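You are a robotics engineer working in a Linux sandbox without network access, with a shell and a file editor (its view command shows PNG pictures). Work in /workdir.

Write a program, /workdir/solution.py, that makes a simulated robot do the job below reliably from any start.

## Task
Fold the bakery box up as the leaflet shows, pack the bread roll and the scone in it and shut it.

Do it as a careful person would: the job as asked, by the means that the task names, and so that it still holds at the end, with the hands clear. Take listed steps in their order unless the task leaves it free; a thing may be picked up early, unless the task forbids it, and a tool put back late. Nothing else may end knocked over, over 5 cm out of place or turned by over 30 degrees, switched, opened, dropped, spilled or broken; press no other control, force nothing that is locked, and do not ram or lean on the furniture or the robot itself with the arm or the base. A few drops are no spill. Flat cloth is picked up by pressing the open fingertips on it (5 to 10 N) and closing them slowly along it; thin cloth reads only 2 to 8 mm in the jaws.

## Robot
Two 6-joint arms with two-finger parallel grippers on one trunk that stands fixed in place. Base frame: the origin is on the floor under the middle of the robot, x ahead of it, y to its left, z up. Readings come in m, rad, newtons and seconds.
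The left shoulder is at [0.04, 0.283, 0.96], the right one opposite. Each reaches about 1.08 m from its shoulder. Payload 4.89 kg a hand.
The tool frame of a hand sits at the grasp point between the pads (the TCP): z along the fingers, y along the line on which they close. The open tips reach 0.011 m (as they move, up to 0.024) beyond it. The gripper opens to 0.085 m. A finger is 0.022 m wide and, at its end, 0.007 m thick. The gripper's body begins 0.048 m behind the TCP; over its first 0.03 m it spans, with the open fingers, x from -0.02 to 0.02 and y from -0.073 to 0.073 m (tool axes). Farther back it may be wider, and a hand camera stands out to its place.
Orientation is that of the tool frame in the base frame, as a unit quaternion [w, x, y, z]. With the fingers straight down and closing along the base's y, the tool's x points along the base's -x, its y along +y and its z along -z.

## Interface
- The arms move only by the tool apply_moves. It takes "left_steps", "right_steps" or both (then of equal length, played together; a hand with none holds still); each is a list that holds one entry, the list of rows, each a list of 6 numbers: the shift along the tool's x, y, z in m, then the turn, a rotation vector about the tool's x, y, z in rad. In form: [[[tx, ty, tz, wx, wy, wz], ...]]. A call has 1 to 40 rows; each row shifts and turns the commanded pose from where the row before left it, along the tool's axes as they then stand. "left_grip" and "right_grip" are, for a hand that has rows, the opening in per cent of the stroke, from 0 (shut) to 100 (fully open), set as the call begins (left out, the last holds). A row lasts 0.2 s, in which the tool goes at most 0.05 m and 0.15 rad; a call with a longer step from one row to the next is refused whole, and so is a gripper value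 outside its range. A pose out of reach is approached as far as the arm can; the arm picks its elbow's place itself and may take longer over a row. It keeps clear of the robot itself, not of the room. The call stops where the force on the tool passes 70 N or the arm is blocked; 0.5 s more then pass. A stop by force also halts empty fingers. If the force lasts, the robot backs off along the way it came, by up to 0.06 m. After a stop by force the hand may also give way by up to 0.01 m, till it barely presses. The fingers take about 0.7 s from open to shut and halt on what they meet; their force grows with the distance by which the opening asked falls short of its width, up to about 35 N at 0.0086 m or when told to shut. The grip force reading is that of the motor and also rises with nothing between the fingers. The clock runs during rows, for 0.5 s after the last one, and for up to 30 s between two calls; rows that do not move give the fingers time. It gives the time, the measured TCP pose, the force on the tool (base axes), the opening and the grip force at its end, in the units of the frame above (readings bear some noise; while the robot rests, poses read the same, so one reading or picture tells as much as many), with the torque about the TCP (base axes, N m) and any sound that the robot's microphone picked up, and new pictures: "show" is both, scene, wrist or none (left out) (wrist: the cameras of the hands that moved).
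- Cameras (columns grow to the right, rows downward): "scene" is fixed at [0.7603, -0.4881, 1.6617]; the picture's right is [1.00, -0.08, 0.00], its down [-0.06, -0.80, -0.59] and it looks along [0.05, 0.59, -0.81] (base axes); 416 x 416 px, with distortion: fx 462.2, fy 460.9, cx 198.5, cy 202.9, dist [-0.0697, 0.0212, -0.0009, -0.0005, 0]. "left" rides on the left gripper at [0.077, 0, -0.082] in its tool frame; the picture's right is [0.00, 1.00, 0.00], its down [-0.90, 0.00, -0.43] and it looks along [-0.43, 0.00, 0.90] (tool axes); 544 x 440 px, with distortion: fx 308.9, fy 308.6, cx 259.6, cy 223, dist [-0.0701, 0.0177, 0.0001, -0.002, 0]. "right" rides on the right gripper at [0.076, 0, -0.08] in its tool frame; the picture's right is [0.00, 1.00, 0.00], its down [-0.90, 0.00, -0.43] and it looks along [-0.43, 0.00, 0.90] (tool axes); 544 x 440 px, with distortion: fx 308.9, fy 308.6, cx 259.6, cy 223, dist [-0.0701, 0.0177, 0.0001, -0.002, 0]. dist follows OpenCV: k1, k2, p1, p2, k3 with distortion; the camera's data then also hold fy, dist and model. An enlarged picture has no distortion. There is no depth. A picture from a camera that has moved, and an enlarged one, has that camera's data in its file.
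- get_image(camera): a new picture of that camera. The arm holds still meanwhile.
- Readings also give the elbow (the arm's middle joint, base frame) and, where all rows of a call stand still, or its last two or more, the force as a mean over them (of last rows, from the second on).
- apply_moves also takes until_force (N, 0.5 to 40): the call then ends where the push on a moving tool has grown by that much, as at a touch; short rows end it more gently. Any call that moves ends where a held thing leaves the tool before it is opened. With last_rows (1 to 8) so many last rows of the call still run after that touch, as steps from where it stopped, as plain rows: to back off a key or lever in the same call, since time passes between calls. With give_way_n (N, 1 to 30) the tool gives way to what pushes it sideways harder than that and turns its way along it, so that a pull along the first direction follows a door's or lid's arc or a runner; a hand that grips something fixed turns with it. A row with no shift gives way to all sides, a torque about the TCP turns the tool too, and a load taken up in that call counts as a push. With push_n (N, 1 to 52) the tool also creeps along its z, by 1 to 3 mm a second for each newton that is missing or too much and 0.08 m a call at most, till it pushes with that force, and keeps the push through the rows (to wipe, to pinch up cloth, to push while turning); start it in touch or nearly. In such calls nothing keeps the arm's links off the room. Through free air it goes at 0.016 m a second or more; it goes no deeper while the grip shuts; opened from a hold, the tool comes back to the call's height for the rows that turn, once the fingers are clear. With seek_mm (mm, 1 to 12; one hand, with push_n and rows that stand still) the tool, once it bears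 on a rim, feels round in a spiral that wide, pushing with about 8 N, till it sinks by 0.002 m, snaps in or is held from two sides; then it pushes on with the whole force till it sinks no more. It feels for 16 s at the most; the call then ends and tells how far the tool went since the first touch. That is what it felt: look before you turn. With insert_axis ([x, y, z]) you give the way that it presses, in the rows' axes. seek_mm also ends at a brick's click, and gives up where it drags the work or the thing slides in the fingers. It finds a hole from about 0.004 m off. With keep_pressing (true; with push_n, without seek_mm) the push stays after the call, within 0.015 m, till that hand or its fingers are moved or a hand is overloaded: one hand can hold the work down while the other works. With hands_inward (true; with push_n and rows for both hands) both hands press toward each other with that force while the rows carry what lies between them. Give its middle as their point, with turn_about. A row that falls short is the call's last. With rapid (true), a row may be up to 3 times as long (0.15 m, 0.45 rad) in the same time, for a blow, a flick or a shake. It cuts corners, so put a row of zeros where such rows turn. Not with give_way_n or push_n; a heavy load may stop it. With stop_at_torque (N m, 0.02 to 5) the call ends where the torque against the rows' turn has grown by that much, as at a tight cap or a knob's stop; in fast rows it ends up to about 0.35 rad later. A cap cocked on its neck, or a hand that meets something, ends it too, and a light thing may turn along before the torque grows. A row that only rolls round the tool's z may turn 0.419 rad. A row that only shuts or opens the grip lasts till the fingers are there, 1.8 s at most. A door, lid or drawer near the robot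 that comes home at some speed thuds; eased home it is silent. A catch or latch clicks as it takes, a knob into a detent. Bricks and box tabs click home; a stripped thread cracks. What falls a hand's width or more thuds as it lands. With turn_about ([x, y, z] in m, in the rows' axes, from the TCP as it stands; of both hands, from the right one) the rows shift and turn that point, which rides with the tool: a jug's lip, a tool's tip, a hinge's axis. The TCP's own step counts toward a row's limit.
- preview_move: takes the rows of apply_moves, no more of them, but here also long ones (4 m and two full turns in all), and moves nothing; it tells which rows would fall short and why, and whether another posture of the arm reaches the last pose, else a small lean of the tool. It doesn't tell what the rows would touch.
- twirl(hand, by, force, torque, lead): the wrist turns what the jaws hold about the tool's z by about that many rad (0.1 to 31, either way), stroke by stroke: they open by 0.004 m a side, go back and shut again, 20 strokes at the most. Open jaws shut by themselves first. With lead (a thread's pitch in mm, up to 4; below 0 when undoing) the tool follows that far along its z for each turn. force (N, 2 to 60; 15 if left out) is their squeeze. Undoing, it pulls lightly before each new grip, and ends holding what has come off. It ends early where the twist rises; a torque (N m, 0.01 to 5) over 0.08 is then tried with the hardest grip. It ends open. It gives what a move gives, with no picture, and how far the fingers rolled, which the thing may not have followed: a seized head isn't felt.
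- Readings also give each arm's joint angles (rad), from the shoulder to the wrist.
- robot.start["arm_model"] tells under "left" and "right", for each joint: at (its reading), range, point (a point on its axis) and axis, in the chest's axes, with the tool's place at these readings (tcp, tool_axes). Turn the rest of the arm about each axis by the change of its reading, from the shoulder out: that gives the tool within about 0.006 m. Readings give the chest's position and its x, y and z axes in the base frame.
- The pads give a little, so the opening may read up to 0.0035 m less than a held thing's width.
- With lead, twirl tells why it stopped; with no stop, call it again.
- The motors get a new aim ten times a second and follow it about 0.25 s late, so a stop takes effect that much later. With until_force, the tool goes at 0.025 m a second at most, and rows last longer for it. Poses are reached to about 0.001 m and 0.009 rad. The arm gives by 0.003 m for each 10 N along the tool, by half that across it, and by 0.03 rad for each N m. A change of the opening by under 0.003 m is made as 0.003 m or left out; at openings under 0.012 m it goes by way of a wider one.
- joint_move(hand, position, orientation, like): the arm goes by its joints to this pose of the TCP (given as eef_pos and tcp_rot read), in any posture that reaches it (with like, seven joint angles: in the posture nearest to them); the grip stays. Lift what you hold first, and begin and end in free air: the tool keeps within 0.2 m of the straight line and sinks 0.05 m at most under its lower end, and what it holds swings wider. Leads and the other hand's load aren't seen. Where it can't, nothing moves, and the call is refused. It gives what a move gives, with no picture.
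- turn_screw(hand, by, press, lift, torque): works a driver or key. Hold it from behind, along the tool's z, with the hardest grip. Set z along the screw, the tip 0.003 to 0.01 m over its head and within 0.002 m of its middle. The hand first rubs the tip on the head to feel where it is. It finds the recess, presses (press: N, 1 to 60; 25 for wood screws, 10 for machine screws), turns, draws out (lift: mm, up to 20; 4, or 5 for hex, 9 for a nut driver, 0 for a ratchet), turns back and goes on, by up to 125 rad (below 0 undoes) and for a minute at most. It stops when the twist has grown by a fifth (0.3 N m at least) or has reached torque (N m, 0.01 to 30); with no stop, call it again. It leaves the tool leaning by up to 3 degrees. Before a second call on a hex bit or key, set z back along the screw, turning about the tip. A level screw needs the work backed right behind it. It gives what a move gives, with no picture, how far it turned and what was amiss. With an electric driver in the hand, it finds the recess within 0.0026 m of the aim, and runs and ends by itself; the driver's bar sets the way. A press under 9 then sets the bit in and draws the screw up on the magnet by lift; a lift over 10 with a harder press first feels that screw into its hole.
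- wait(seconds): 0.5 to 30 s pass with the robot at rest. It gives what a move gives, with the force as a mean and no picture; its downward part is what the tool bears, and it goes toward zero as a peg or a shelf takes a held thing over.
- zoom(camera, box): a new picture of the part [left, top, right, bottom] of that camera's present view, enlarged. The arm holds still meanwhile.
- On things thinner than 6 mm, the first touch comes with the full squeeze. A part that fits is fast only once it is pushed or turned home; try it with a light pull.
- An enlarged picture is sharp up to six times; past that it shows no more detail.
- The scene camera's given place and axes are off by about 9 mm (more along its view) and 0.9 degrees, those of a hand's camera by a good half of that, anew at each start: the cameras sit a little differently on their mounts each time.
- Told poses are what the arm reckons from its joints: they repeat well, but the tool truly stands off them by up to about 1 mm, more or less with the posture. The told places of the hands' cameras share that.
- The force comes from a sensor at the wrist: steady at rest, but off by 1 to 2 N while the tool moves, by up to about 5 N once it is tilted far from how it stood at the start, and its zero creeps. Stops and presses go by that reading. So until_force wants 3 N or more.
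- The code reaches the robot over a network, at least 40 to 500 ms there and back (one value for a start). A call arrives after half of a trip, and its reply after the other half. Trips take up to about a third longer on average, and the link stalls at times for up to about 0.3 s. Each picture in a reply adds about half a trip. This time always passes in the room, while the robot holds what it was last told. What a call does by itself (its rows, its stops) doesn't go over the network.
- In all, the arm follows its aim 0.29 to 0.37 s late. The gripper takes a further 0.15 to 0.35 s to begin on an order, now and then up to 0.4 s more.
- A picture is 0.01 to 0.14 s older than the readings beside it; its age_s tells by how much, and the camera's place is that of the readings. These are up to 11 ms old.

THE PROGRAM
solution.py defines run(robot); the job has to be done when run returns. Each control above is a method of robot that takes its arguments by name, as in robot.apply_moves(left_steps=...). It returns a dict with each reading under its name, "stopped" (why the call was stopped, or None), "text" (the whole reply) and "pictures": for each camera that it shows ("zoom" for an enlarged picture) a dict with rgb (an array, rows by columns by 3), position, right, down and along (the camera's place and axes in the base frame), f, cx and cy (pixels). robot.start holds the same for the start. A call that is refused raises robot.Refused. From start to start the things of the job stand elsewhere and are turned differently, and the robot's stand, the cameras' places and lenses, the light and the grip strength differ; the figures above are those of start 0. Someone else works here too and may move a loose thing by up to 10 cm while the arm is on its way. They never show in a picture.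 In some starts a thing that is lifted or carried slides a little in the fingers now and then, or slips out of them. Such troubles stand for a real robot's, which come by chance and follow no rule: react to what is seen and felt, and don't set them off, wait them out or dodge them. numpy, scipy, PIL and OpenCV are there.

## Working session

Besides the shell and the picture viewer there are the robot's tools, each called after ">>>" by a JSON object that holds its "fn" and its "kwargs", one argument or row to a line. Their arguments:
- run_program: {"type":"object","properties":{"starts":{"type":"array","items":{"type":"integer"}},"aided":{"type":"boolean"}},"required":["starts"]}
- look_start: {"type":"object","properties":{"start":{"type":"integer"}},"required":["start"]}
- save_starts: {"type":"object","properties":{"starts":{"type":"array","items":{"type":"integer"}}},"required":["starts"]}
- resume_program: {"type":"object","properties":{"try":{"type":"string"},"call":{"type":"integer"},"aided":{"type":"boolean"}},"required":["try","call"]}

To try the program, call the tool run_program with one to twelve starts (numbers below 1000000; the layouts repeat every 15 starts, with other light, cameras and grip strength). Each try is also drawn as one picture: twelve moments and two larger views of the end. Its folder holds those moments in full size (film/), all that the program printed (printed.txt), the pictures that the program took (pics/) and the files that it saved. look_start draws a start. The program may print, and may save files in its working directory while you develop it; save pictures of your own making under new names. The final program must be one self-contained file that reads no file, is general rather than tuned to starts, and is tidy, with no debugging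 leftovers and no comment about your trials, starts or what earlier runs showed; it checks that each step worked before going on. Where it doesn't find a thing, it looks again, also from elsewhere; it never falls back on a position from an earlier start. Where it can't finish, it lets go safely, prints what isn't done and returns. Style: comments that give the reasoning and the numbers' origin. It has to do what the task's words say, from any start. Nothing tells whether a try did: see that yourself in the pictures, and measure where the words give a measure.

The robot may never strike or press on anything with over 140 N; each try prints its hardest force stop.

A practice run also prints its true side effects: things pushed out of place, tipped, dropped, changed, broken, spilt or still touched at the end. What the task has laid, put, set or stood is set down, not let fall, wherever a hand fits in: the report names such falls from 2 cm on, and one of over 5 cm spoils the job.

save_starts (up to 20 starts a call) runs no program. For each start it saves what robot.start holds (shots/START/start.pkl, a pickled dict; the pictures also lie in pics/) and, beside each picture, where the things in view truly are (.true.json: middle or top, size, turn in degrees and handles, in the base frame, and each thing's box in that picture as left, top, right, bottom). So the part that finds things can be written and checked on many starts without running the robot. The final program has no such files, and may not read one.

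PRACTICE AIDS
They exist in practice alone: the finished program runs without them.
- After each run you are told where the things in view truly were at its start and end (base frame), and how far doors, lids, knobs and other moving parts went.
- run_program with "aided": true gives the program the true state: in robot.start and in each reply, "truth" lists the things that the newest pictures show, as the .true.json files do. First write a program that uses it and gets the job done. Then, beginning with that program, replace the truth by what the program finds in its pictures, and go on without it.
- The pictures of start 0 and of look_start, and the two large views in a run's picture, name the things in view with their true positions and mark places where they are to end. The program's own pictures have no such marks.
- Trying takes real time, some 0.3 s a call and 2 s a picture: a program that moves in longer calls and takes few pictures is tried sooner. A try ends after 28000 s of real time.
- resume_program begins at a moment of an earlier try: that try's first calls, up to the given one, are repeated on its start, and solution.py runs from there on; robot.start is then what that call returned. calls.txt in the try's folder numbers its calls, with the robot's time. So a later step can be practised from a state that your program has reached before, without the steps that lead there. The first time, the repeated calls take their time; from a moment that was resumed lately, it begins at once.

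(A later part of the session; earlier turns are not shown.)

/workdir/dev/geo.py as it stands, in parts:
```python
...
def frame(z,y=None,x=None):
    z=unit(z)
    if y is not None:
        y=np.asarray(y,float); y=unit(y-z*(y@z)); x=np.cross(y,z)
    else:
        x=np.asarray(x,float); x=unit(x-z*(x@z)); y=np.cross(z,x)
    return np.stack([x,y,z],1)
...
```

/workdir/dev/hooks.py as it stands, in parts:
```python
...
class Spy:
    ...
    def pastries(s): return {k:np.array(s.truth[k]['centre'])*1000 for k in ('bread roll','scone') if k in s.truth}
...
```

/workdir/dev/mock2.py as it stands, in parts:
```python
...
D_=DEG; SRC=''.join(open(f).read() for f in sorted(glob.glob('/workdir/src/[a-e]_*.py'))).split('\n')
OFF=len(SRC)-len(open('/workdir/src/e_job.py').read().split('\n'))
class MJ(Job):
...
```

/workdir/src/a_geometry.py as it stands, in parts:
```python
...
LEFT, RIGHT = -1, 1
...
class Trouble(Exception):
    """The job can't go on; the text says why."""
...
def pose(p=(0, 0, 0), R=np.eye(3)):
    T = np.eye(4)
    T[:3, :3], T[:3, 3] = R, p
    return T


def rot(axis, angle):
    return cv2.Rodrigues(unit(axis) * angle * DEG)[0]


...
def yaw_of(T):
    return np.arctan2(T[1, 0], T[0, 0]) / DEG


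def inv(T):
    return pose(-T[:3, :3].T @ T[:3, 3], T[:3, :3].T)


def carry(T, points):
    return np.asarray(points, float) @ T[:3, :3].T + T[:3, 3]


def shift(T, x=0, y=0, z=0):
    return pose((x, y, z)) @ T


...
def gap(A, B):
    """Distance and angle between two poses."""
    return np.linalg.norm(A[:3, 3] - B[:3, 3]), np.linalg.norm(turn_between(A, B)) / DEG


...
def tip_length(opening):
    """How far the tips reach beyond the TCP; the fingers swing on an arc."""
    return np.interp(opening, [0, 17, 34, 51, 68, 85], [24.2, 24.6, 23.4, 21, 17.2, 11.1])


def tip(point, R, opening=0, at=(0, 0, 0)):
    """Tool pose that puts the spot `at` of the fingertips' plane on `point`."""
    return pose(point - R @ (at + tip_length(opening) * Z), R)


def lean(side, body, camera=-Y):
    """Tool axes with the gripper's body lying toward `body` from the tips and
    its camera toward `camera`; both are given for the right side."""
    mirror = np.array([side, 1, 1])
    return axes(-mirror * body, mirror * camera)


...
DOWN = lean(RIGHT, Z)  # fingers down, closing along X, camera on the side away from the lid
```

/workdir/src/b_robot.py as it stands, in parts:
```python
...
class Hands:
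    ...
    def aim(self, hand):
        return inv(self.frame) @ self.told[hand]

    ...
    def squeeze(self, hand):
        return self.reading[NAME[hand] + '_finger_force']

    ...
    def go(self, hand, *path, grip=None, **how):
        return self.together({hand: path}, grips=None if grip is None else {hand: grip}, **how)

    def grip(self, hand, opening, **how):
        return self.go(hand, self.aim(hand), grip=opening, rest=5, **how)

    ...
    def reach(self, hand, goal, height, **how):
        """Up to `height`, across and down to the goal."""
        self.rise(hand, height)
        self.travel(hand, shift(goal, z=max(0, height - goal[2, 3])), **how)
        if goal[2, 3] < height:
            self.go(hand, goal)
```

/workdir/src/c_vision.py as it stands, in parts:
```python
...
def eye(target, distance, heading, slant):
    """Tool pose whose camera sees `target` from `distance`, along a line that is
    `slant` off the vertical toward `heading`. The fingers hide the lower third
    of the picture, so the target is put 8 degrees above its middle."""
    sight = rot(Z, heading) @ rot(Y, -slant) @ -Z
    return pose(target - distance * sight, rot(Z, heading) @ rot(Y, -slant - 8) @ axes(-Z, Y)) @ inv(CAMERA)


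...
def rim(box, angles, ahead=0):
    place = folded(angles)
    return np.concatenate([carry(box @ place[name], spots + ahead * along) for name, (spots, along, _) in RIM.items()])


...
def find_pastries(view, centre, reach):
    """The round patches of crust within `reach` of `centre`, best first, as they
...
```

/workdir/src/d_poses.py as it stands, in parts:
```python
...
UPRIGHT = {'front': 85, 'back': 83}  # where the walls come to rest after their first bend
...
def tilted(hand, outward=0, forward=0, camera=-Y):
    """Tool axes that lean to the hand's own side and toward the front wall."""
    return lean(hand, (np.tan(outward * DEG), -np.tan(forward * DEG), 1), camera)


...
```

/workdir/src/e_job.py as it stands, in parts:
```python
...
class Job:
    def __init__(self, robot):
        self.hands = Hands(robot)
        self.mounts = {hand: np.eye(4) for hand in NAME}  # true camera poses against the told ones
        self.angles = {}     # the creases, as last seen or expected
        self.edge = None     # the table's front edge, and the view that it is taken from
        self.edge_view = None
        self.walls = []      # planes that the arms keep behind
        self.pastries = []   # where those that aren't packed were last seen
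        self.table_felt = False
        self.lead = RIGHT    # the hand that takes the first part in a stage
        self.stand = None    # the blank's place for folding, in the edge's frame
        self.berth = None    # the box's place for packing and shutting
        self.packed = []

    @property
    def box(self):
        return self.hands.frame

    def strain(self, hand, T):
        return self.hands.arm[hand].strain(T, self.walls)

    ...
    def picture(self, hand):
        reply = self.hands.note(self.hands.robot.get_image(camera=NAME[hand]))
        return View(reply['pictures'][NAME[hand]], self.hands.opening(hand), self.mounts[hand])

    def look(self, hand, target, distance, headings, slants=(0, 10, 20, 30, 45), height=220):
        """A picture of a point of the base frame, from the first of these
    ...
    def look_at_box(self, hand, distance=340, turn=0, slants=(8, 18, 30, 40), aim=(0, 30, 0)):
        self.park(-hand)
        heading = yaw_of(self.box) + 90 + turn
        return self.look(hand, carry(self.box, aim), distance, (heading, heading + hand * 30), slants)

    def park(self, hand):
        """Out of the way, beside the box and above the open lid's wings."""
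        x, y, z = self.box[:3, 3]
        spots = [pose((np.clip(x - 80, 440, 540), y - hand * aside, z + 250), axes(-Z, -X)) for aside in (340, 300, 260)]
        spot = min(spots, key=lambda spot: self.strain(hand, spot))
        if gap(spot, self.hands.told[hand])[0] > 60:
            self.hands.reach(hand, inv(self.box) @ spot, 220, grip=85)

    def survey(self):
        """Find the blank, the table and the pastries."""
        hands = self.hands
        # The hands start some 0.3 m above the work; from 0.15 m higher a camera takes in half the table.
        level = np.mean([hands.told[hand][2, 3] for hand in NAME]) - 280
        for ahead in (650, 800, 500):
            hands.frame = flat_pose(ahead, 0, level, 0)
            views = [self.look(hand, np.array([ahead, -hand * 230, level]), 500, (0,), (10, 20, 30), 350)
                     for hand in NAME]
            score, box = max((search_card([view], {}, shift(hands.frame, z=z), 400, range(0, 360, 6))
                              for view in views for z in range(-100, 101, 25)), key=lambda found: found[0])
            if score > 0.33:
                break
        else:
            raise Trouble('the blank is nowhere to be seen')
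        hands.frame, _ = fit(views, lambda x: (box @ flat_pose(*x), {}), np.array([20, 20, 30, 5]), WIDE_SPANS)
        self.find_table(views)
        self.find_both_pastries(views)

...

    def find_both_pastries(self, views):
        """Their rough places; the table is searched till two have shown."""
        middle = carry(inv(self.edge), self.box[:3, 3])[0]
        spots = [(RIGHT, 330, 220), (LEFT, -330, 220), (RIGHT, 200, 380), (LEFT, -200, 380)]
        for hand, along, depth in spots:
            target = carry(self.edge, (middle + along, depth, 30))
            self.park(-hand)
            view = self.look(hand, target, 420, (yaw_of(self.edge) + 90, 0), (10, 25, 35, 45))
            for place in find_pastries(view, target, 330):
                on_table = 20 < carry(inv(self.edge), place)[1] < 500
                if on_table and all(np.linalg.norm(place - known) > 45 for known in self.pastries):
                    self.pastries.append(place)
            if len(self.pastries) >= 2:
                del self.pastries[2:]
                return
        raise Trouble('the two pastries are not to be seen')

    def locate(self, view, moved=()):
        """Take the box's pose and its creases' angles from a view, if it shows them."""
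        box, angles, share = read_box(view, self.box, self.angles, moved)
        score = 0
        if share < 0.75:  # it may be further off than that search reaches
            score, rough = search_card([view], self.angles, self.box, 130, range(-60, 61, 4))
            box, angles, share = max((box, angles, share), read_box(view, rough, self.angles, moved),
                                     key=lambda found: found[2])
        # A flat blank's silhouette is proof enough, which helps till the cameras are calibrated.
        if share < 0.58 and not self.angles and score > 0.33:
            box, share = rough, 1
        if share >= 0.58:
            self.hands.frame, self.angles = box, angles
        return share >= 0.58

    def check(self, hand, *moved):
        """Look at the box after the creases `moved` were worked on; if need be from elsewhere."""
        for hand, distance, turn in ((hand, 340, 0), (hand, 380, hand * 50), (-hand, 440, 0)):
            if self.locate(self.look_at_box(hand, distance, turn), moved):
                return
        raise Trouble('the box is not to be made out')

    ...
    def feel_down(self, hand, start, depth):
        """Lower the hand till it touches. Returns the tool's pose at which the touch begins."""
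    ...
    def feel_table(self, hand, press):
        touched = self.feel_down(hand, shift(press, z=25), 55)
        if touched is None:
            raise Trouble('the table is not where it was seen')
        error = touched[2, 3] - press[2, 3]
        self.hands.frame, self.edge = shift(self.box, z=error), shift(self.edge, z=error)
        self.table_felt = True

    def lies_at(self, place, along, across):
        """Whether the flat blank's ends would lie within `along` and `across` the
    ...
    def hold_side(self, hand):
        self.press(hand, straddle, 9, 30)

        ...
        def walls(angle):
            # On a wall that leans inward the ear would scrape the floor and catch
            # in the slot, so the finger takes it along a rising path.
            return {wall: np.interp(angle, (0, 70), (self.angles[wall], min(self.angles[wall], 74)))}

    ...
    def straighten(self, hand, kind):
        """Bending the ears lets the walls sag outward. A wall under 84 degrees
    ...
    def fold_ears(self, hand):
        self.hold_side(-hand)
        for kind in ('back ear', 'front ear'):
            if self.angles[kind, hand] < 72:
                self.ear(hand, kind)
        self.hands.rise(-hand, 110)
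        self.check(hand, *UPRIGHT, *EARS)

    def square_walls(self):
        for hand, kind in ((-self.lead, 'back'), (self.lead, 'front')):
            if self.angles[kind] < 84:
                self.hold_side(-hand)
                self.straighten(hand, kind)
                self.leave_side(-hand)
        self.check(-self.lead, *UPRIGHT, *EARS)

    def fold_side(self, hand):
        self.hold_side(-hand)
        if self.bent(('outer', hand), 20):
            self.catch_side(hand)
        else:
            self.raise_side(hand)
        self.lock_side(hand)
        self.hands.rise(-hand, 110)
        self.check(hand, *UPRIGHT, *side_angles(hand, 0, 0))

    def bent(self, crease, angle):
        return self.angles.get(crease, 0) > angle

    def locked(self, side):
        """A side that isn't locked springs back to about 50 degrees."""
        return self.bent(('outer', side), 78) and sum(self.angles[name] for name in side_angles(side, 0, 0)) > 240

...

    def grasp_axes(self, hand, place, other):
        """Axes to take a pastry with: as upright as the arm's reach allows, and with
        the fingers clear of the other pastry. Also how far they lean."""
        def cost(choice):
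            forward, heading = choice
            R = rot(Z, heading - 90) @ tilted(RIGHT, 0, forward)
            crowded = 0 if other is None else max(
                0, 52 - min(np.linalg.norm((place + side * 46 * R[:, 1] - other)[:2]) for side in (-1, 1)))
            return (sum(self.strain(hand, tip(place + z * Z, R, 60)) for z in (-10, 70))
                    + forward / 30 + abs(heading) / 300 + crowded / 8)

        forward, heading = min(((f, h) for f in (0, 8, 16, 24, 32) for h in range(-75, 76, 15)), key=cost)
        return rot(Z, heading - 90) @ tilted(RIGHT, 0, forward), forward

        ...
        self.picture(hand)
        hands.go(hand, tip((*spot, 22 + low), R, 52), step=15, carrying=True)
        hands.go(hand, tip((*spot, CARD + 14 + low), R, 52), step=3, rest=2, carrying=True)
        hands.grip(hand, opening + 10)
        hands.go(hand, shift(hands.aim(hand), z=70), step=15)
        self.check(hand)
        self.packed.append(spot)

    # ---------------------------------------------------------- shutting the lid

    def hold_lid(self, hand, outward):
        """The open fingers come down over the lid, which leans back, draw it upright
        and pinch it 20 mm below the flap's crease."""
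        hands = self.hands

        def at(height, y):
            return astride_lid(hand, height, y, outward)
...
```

```bash
cd /workdir; ls runs | tr '\n' ' '; echo; grep -n -i -E "pack|grip|w[0-9]" runs/030*/printed.txt | head -50 | cut -c1-200; echo; grep -n -i -B2 -A28 "def pack" dev/ops.py | cut -c1-200
```

```text
002_start0 003_start14 004_start14 005_start14 006_start14 007_start14 008_start14 009_start14 010_start14 011_start14 012_start14 013_start14 014_start14 015_start14 016_start14 017_start14 018_start14 019_start14 020_start14 021_start14 022_start14 023_start14 024_start14 025_start14 026_start14 027_start14 028_start14 029_start14 030_start14 031_start14 032_start14 033_start14 035_start0 035_start1 035_start2 035_start3 035_start4 035_start5 035_start6 035_start7 036_start0 036_start14 036_start5 036_start9 037_start0 037_start14 037_start5 037_start9 038_start0 038_start14 038_start5 038_start9 039_start0 039_start14 039_start5 039_start9 040_start9 
3:top L[-78 0 55] F[-0.2 -1.8 11.8] w0.0 | B89 F89 lbe90 lfe90 lid-16 liw89 llw1 low90 lwt91 rbe89 rfe89 riw91 row90 rwt89 | box 0 0 1 y0 t0
4:top off L[-78 -0 80] F[-0.3 0.6 -0.1] w0.0 | B89 F89 lbe89 lfe89 lid-16 liw89 llw1 low90 lwt91 rbe89 rfe89 riw91 row90 rwt89 | box 0 0 1 y0 t0
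13:down R[-28 15 13] F[0.2 -0.1 0.8] w49.2 | B89 F89 lbe89 lfe89 lid-16 liw89 llw1 low90 lwt91 rbe89 rfe89 riw91 row90 rwt89 | box -1 1 1 y0 t0
15:packed R[-28 14 114] F[0.6 -0.6 -0.3] w51.6 | B89 F89 lbe89 lfe89 lid-16 liw89 llw1 low90 lwt91 rbe89 rfe89 riw91 row90 rwt89 | box -1 1 1 y0 t0
24:down R[31 -4 14] F[0.2 -0.3 -0.6] w42.8 | B89 F89 lbe89 lfe89 lid-17 liw89 llw1 low90 lwt91 rbe89 rfe89 riw91 row90 rwt89 | box 110 106 1 y-9 t0
26:packed R[31 -5 115] F[0.7 -0.3 -1.1] w49.6 | B89 F89 lbe89 lfe89 lid-17 liw89 llw1 low90 lwt91 rbe89 rfe89 riw91 row90 rwt89 | box 110 106 1 y-9 t0
27:== saved packed t=436.2
28:lid held L[-25 54 136] F[0.2 -0.4 3.5] w1.9 | B91 F89 lbe90 lfe89 lid6 liw89 llw1 low90 lwt91 rbe90 rfe89 riw91 row90 rwt89 | box -0 -5 7 y0 t7
35:rlw 90 R[80 22 113] F[0.2 0.1 0.9] w0.0 | B90 F89 lbe89 lfe89 liw89 llw1 low90 lwt91 rbe89 rfe89 riw91 rlw87 row90 rwt89 | box -0 1 1 y0 t0
36:rlw 163 R[45 36 113] F[0.3 -1.5 0.7] w0.0 | B90 F89 lbe89 lfe89 liw89 llw1 low90 lwt91 rbe89 rfe89 riw91 rlw163 row90 rwt89 | box 1 2 1 y0 t0
37: 70 R[92 27 113] F[-1.3 -0.9 -0.1] w0.0 | B90 F89 lbe89 lfe89 liw89 llw1 low90 lwt91 rbe89 rfe89 riw91 rlw96 row90 rwt89 | box 1 1 1 y0 t0
38:free | B90 F89 lbe89 lfe89 liw89 llw1 low90 lwt91 rbe89 rfe89 riw91 rlw96 row90 rwt89 | box 1 1 1 y0 t0
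39:lid held R[26 53 135] F[-0.1 -0.7 -0.7] w1.9 | B90 F89 lbe89 lfe89 liw89 llw1 low90 lwt91 rbe89 rfe89 riw91 rlw96 row90 rwt89 | box 0 3 1 y0 t0
40:llw 90 L[-80 22 112] F[-0.6 -0.6 -0.1] w0.0 | B90 F89 lbe89 lfe89 liw89 llw86 low90 lwt91 rbe89 rfe89 riw91 rlw96 row90 rwt89 | box 2 2 1 y0 t0
41:llw 163 L[-46 36 113] F[-0.5 -2.1 -1.2] w0.0 | B90 F89 lbe89 lfe89 liw89 llw158 low90 lwt91 rbe89 rfe89 riw91 rlw96 row90 rwt89 | box 0 3 1 y0 t0
42: 70 L[-92 27 112] F[0.4 -1.6 -0.9] w0.0 | B90 F89 lbe89 lfe89 liw89 llw93 low90 lwt91 rbe89 rfe89 riw91 rlw96 row90 rwt89 | box 0 3 1 y0 t0
44:rim L[-86 -9 53] F[-1.0 -4.2 17.5] w51.2 | B90 F90 lbe90 lfe90 liw89 llw93 low90 lwt91 rbe89 rfe89 riw91 rlw96 row90 rwt89 | box 0 3 1 y0 t0
45:flap R[25 89 145] F[0.6 0.1 7.1] w1.9 | B88 F90 lbe90 lfe90 lid-25 liw89 llw93 low90 lwt91 rbe89 rfe89 riw91 rlw96 row90 rwt89 tuck110 | box 2 5 1 y1 t0
46:flap back R[25 70 162] F[2.4 0.5 3.4] w1.9 | B90 F90 lbe90 lfe90 lid-15 liw89 llw93 low90 lwt91 rbe89 rfe89 riw91 rlw96 row90 rwt89 tuck61 | box 2 5 1 y1 t0
47:flap free R[25 35 196] F[0.1 -0.3 0.4] w30.0 | B90 F90 lbe90 lfe90 lid-9 liw89 llw93 low90 lwt91 rbe89 rfe89 riw91 rlw96 row90 rwt89 tuck60 | box 2 5 1 y1 t0
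49:behind R[20 149 132] F[0.1 0.3 -0.4] w40.0 | B90 F90 lbe90 lfe90 lid-9 liw89 llw93 low90 lwt91 rbe89 rfe89 riw91 rlw96 row90 rwt89 tuck60 | box 2 5 1 y1 t0
50:wipe R[20 45 131] F[0.8 1.3 -0.4] w40.0 | B91 F90 lbe90 lfe90 lid17 liw89 llw93 low90 lwt91 rbe89 rfe89 riw91 rlw96 row90 rwt89 tuck60 | box 10 -9 2 y-10 t0
51:over R[20 -17 116] F[0.1 0.2 -0.8] w40.0 | B91 F90 lbe90 lfe89 lid8 liw89 llw93 low90 lwt91 rbe89 rfe89 riw91 rlw96 row90 rwt89 tuck60 | box -4 -87 1 y-37 t0
52:cupped R[20 -12 99] F[0.3 -0.1 0.3] w40.0 | B91 F90 lbe90 lfe89 lid21 liw89 llw93 low90 lwt91 rbe89 rfe89 riw91 rlw96 row90 rwt89 tuck64 | box -3 -87 1 y-39 t0
53:entered R[20 -22 76] F[1.0 0.1 1.5] w40.0 | B91 F90 lbe90 lfe89 lid30 liw89 llw93 low90 lwt91 rbe89 rfe89 riw91 rlw96 row90 rwt89 tuck63 | box -11 -115 1 y-59 t0
55:opened R[20 -44 77] F[0.3 -0.3 -0.4] w70.1 | B91 F90 lbe90 lfe89 lid20 liw89 llw93 low90 lwt91 rbe90 rfe89 riw91 rlw96 row90 rwt89 tuck63 | box -21 -134 1 y-70 t0
56:shut R[20 -50 55] F[-0.1 -0.1 -0.6] w70.1 | B91 F90 lbe90 lfe89 lid20 liw89 llw93 low90 lwt91 rbe90 rfe89 riw91 rlw96 row90 rwt89 tuck63 | box -27 -137 1 y-68 t0
57:pressed R[20 -50 53] F[-0.2 0.4 0.6] w70.1 | B91 F90 lbe90 lfe89 lid20 liw89 llw93 low90 lwt91 rbe90 rfe89 riw91 rlw96 row90 rwt89 tuck63 | box -28 -137 1 y-68 t0
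58:dwelt R[20 -50 53] F[0.1 0.4 0.1] w69.6 | B91 F90 lbe90 lfe89 lid20 liw89 llw93 low90 lwt91 rbe90 rfe89 riw91 rlw96 row90 rwt89 tuck63 | box -28 -137 1 y-68 t0
59:released R[20 -50 93] F[0.5 -0.3 -0.8] w70.1 | B91 F90 lbe90 lfe89 lid20 liw89 llw93 low90 lwt91 rbe90 rfe89 riw91 rlw96 row90 rwt89 tuck63 | box -28 -137 1 y-68 t0
60:end | B91 F90 lbe90 lfe89 lid20 liw89 llw93 low90 lwt91 rbe90 rfe89 riw91 rlw96 row90 rwt89 tuck63 | box -28 -137 1 y-68 t0

158-    b.go({s:shift(b.aim(s),z=-3)},hold=1); b.rep('pressed',s); b.wait(12); b.rep('dwelt',s)
159-    b.go({s:shift(b.aim(s),z=40)},step=5,hold=3); b.rep('released',s)
160:def pack(b,name,at,yaw,test=False):
161-    s=1; th=b.truth[name]; c=ap(np.linalg.inv(b.B),np.array(th['centre'])*1000); wd=th['size'][0]*1000
162-    P=lambda z:tip([c[0],c[1],24+z],DOWN(),wd)
163-    up(b,s,160); b.travel({s:P(140)},grip={s:80}); b.go({s:P(45)},show='wrist'); b.go({s:P(0)},step=15,hold=1)
164-    w=wd+9
165-    while w>wd-12:
166-        r=b.grip(s,w,hold=5); f=r['right_finger_force']; print('  cmd %.1f w %.1f f %.1f'%(w,b.W(s),f),b.F(s))
167-        if f>2.5: break
168-        w-=3.1
169-    b.go({s:P(90)},step=15,hold=3,show='wrist'); print('lifted',b.F(s),b.W(s),b.last['right_finger_force'],b.truth[name]['centre'])
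170-    Q=lambda z:tip([*at,15.5+z],DOWN(yaw),wd)
171-    b.go({s:[shift(P(90),y=at[1]-c[1]),Q(100)]},step=25); b.go({s:Q(5)},step=15); b.go({s:Q(0)},step=3,hold=2); b.rep('down',s)
172-    b.grip(s,w+7); b.go({s:Q(100)},step=15,show='wrist'); print(name,ap(np.linalg.inv(b.B),np.array(b.truth[name]['centre'])*1000)); b.rep('packed',s)
```

```bash
cd /workdir; sed -n 4,26p runs/030*/printed.txt | cut -c1-110; grep -rn -i "broken\|side eff" runs/03[0-3]*/*.txt | cut -c1-250 | head; ls runs/031*/ runs/030*/pics | head -40; cat shots/14/pics/*.true.json | python3 -c "
import sys,re
s=sys.stdin.read()
for m in list(re.finditer(r'\{[^{}]*\"name\": \"(bread roll|scone|[a-z ]*board)\"[^{}]*\}',s))[:3]: print(re.sub(r'\s+',' ',m[0]))"
```

```text
top off L[-78 -0 80] F[-0.3 0.6 -0.1] w0.0 | B89 F89 lbe89 lfe89 lid-16 liw89 llw1 low90 lwt91 rbe89 rfe89 riw
  cmd 66.0 w 66.0 f 0.0 [-0.163 -0.413 -0.48 ]
  cmd 62.9 w 63.1 f 0.1 [-0.183 -0.423 -0.45 ]
  cmd 59.8 w 60.0 f 0.1 [-0.162 -0.443 -0.49 ]
  cmd 56.7 w 56.9 f 0.1 [-0.143 -0.423 -0.5  ]
  cmd 53.6 w 54.0 f 0.1 [-0.193 -0.423 -0.48 ]
  cmd 50.5 w 51.6 f 1.0 [-0.096 -0.202  0.   ]
  cmd 47.4 w 48.8 f 1.4 [ 0.507 -0.391 -0.1  ]
lifted [ 0.164 -0.217 -0.82 ] 48.800000000000004 1.0 [0.68, -0.282, 0.858]
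down R[-28 15 13] F[0.2 -0.1 0.8] w49.2 | B89 F89 lbe89 lfe89 lid-16 liw89 llw1 low90 lwt91 rbe89 rfe89 riw91 
bread roll [-29.257  14.492  20.   ]
packed R[-28 14 114] F[0.6 -0.6 -0.3] w51.6 | B89 F89 lbe89 lfe89 lid-16 liw89 llw1 low90 lwt91 rbe89 rfe89 ri
  cmd 61.0 w 61.6 f 0.1 [ 0.652 -0.099 -0.39 ]
  cmd 57.9 w 57.6 f 0.0 [ 0.642 -0.089 -0.35 ]
  cmd 54.8 w 54.4 f 0.1 [ 0.641 -0.059 -0.36 ]
  cmd 51.7 w 52.0 f 0.8 [ 0.612 -0.089 -0.35 ]
  cmd 48.6 w 49.6 f 1.2 [-0.198 -0.103 -0.9  ]
  cmd 45.5 w 46.8 f 1.1 [ 0.105 -0.298 -0.8  ]
  cmd 42.4 w 42.8 f 2.6 [ 0.509 -0.491  0.5  ]
lifted [ 0.092 -0.088 -1.33 ] 42.8 1.8 [0.679, -0.378, 0.858]
down R[31 -4 14] F[0.2 -0.3 -0.6] w42.8 | B89 F89 lbe89 lfe89 lid-17 liw89 llw1 low90 lwt91 rbe89 rfe89 riw91 
scone [31.1   -5.458 18.   ]
packed R[31 -5 115] F[0.7 -0.3 -1.1] w49.6 | B89 F89 lbe89 lfe89 lid-17 liw89 llw1 low90 lwt91 rbe89 rfe89 riw
runs/030_start14/pics:
182_right.json
182_right.png
194_right.json
194_right.png
200_right.json
200_right.png
203_right.json
203_right.png
216_right.json
216_right.png
221_right.json
221_right.png
271_zoom.json
271_zoom.png
282_zoom.json
282_zoom.png

runs/031_start14/:
calls.txt
film
film.png
pics
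printed.txt
solution.py
{"name": "bread roll", "centre": [0.679, -0.282, 0.768], "size": [0.057, 0.057, 0.036], "yaw": -90.0, "tilt": 0, "foot_top_z": [0.75, 0.786], "box": [-36, 255, -30, 278]}
{"name": "scone", "centre": [0.679, -0.378, 0.768], "size": [0.052, 0.053, 0.037], "yaw": -90.0, "tilt": 0, "foot_top_z": [0.75, 0.787]}
{"name": "bread roll", "centre": [0.679, -0.282, 0.768], "size": [0.057, 0.057, 0.036], "yaw": -90.0, "tilt": 0, "foot_top_z": [0.75, 0.786], "box": [341, 238, 382, 276]}
```

```bash
cd /workdir; python3 - <<'EOF'
import re
p='src/e_job.py'; s=open(p).read()
def sub(a,b,cnt=1):
    global s
    assert s.count(a)>=1,a
    s=s.replace(a,b,cnt)
def between(a,b,new):
    global s
    i=s.index(a); j=s.index(b,i); s=s[:i]+new+s[j:]
sub("""        self.pastries = []   # where those that aren't packed were last seen
""","""        self.pastries = []   # where those that aren't packed were last seen, in the base frame
        self.packed = []     # where the others lie, in the box's frame
        self.carrier = None  # the hand that holds a pastry
""")
sub("""packing and shutting
        self.packed = []
""","""packing and shutting
""")
sub("self.find_both_pastries(views)","self.search_pastries()")
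between("    def find_both_pastries","    def locate",'''    def search_pastries(self):
        """Their rough places; the table is searched till both are accounted for."""
        middle = carry(inv(self.edge), self.box[:3, 3])[0]
        spots = [(RIGHT, 330, 220), (LEFT, -330, 220), (RIGHT, 200, 380), (LEFT, -200, 380), (RIGHT, 150, 100)]
        for hand, along, depth in spots:
            target = carry(self.edge, (middle + along, depth, ON_BOARD))
            self.park(-hand)
            view = self.look(hand, target, 420, (yaw_of(self.edge) + 90, 0), (10, 25, 35, 45))
            for place in find_pastries(view, target, 330):
                on_table = 10 < carry(inv(self.edge), place)[1] < 500
                known = self.pastries + [carry(self.box, spot) for spot in self.packed]
                if on_table and len(known) < 2 and all(np.linalg.norm(place - other) > 45 for other in known):
                    self.pastries.append(place)
            if len(self.pastries + self.packed) == 2:
                return
        raise Trouble('the two pastries are not to be seen')

''')
sub("""            if self.locate(self.look_at_box(hand, distance, turn), moved):
                return
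""","""            view = self.look_at_box(hand, distance, turn)
            if self.locate(view, moved):
                return view
""")
sub("""        self.hands.frame, self.edge = shift(self.box, z=error), shift(self.edge, z=error)
        self.table_felt = True
""","""        self.hands.frame, self.edge = shift(self.box, z=error), shift(self.edge, z=error)
        self.pastries = [place + error * Z for place in self.pastries]
        self.table_felt = True
""")
between("    def square_walls","    def fold_side","")
sub("""        self.hold_side(-hand)
        if self.bent(('outer', hand), 20):""","""        self.hold_side(-hand)
        if not self.locked(-hand):
            for wall in UPRIGHT:
                self.straighten(hand, wall)
        if self.bent(('outer', hand), 20):""")
between("    def grasp_axes","    # ---------------------------------------------------------- shutting",'''    def grasp_axes(self, hand, place, others):
        """Axes to take a pastry with (all in the box's frame): as upright as the arm's
        reach allows, and with the gripper clear of the card and the other pastry.
        Also how far they lean."""
        card = rim(np.eye(4), self.angles)
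        # Obstacles, how far the gripper reaches out at their height, and the room that it needs there.
        obstacles = [(card, 44, 12), (card[card[:, 2] > 70], 70, 25), (np.reshape(others, (-1, 3)), 46, 52)]

        def cost(choice):
            forward, R = choice
            crowded = sum(room - cdist(place[:2] + np.linspace(-out, out, 9)[:, None] * R[:2, 1],
                                       points[:, :2]).min(initial=room) for points, out, room in obstacles)
            return (sum(self.strain(hand, self.box @ tip(place + z * Z, R, 60)) for z in (-10, 70))
                    + forward / 30 + gap(pose(R=R), pose(R=DOWN))[1] / 300 + crowded / 8)

        return min(((forward, rot(Z, heading - 90 - yaw_of(self.box)) @ tilted(RIGHT, 0, forward))
                    for forward in (0, 8, 16, 24, 32) for heading in range(-90, 91, 15)), key=cost)

    def pastries_in(self, view, place, reach):
        """The pastries that a view shows round a place, nearest first; all in the box's frame."""
        found = [carry(inv(self.box), spot) for spot in find_pastries(view, carry(self.box, place), reach)]
        return sorted(found, key=lambda spot: np.linalg.norm(spot - place))

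    def free_spot(self):
        """The first place in the box that leaves room for a pastry and the inner finger."""
        for x, y, turn in SPOTS:
            finger = (x, y) - np.sign(x) * 33 * rot(Z, turn)[:2, 0]
            if all(np.linalg.norm(other[:2] - (x, y)) > 54 and np.linalg.norm(other[:2] - finger) > 35
                   for other in self.packed):
                return x, y, turn
        # One has slipped into the middle, and has to be set aside first.
        self.pastries.append(carry(self.box, self.packed.pop()))
        return SPOTS[0]

    def pick(self, hand, place):
        """Take the pastry that was last seen near `place` by its sides and raise it.
        Returns its lean and its grip's height, or None if it isn't in the fingers."""
        hands, by_box = self.hands, abs(place[0]) < 230
        height = 225 if by_box else 140  # over the open lid, or within the arm's reach
        view = self.look(hand, carry(self.box, place), height + 80, (0, 50, -50, 100, -100, 150, -150),
                         (0, 12, 25), height)
        found = [spot for spot in self.pastries_in(view, place, 140)
                 if all(np.linalg.norm((spot - other)[:2]) > 30 for other in self.packed)]
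        if not found:
            return None
        place = found[0]
        forward, R = self.grasp_axes(hand, place, found[1:] + self.packed)

        def over(z, opening=52):
            return holding(place[:2], z, R, opening)

        hands.reach(hand, over(90), height, grip=78)
        if not self.pastries_in(self.picture(hand), place, 14):  # it has been moved meanwhile
            return None
        # The open tips feel for the board or the table, except where the knuckles would meet the walls.
        lowest = GRIP_HEIGHT if by_box else 3
        touched = self.feel_down(hand, over(55, 78), 55 - lowest)
        support = 0 if touched is None else touched[2, 3] - over(0, 78)[2, 3]
        if support > 22:  # a finger has come down on the pastry
            return None
        hands.go(hand, over(support + GRIP_HEIGHT), step=10)
        # The jaws go by 3 mm at the least. The first touch reads about 0.8 N, and one
        # step more holds a pastry's half newton; three steps would crush the scone.
        for opening in np.arange(64, 38, -3.1):
            hands.grip(hand, opening)
            if hands.squeeze(hand) > 0.55:
                hands.grip(hand, opening - 3.1)
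                self.carrier = hand
                return hands.go(hand, over(support + GRIP_HEIGHT + 18), step=6, rest=2, carrying=True) and forward
        return None

    def set_down(self, hand, floor=0):
        """Lower the pastry till it stands, open the fingers a little and draw them up."""
        hands = self.hands
        above = carry(hands.aim(hand), (0, 0, tip_length(52)))[2] - 11 * abs(hands.aim(hand)[2, 0]) - GRIP_HEIGHT
        hands.go(hand, shift(hands.aim(hand), z=floor - above), step=4, rest=2, until=3, carrying=True)
        hands.grip(hand, hands.opening(hand) + 10)
        self.carrier = None
        hands.go(hand, shift(hands.aim(hand), z=70), step=15)

    def pack(self):
        """Carry the nearest pastry into the box, and see what then lies in there."""
        hands, (*spot, turn) = self.hands, self.free_spot()
        if not self.pastries:
            self.search_pastries()
        self.pastries.sort(key=lambda place: np.linalg.norm(place - self.box[:3, 3]))
        place = carry(inv(self.box), self.pastries.pop(0))
        hand = RIGHT if place[0] > -60 else LEFT
        self.park(-hand)
        forward = self.pick(hand, place)
EOF
echo draft only
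```

```text
draft only  File "<stdin>", line 57
    between("    def grasp_axes","    # ---------------------------------------------------------- shutting",'''    def grasp_axes(self, hand, place, others):
                                                                                                             ^
SyntaxError: unterminated triple-quoted string literal (detected at line 146)
```

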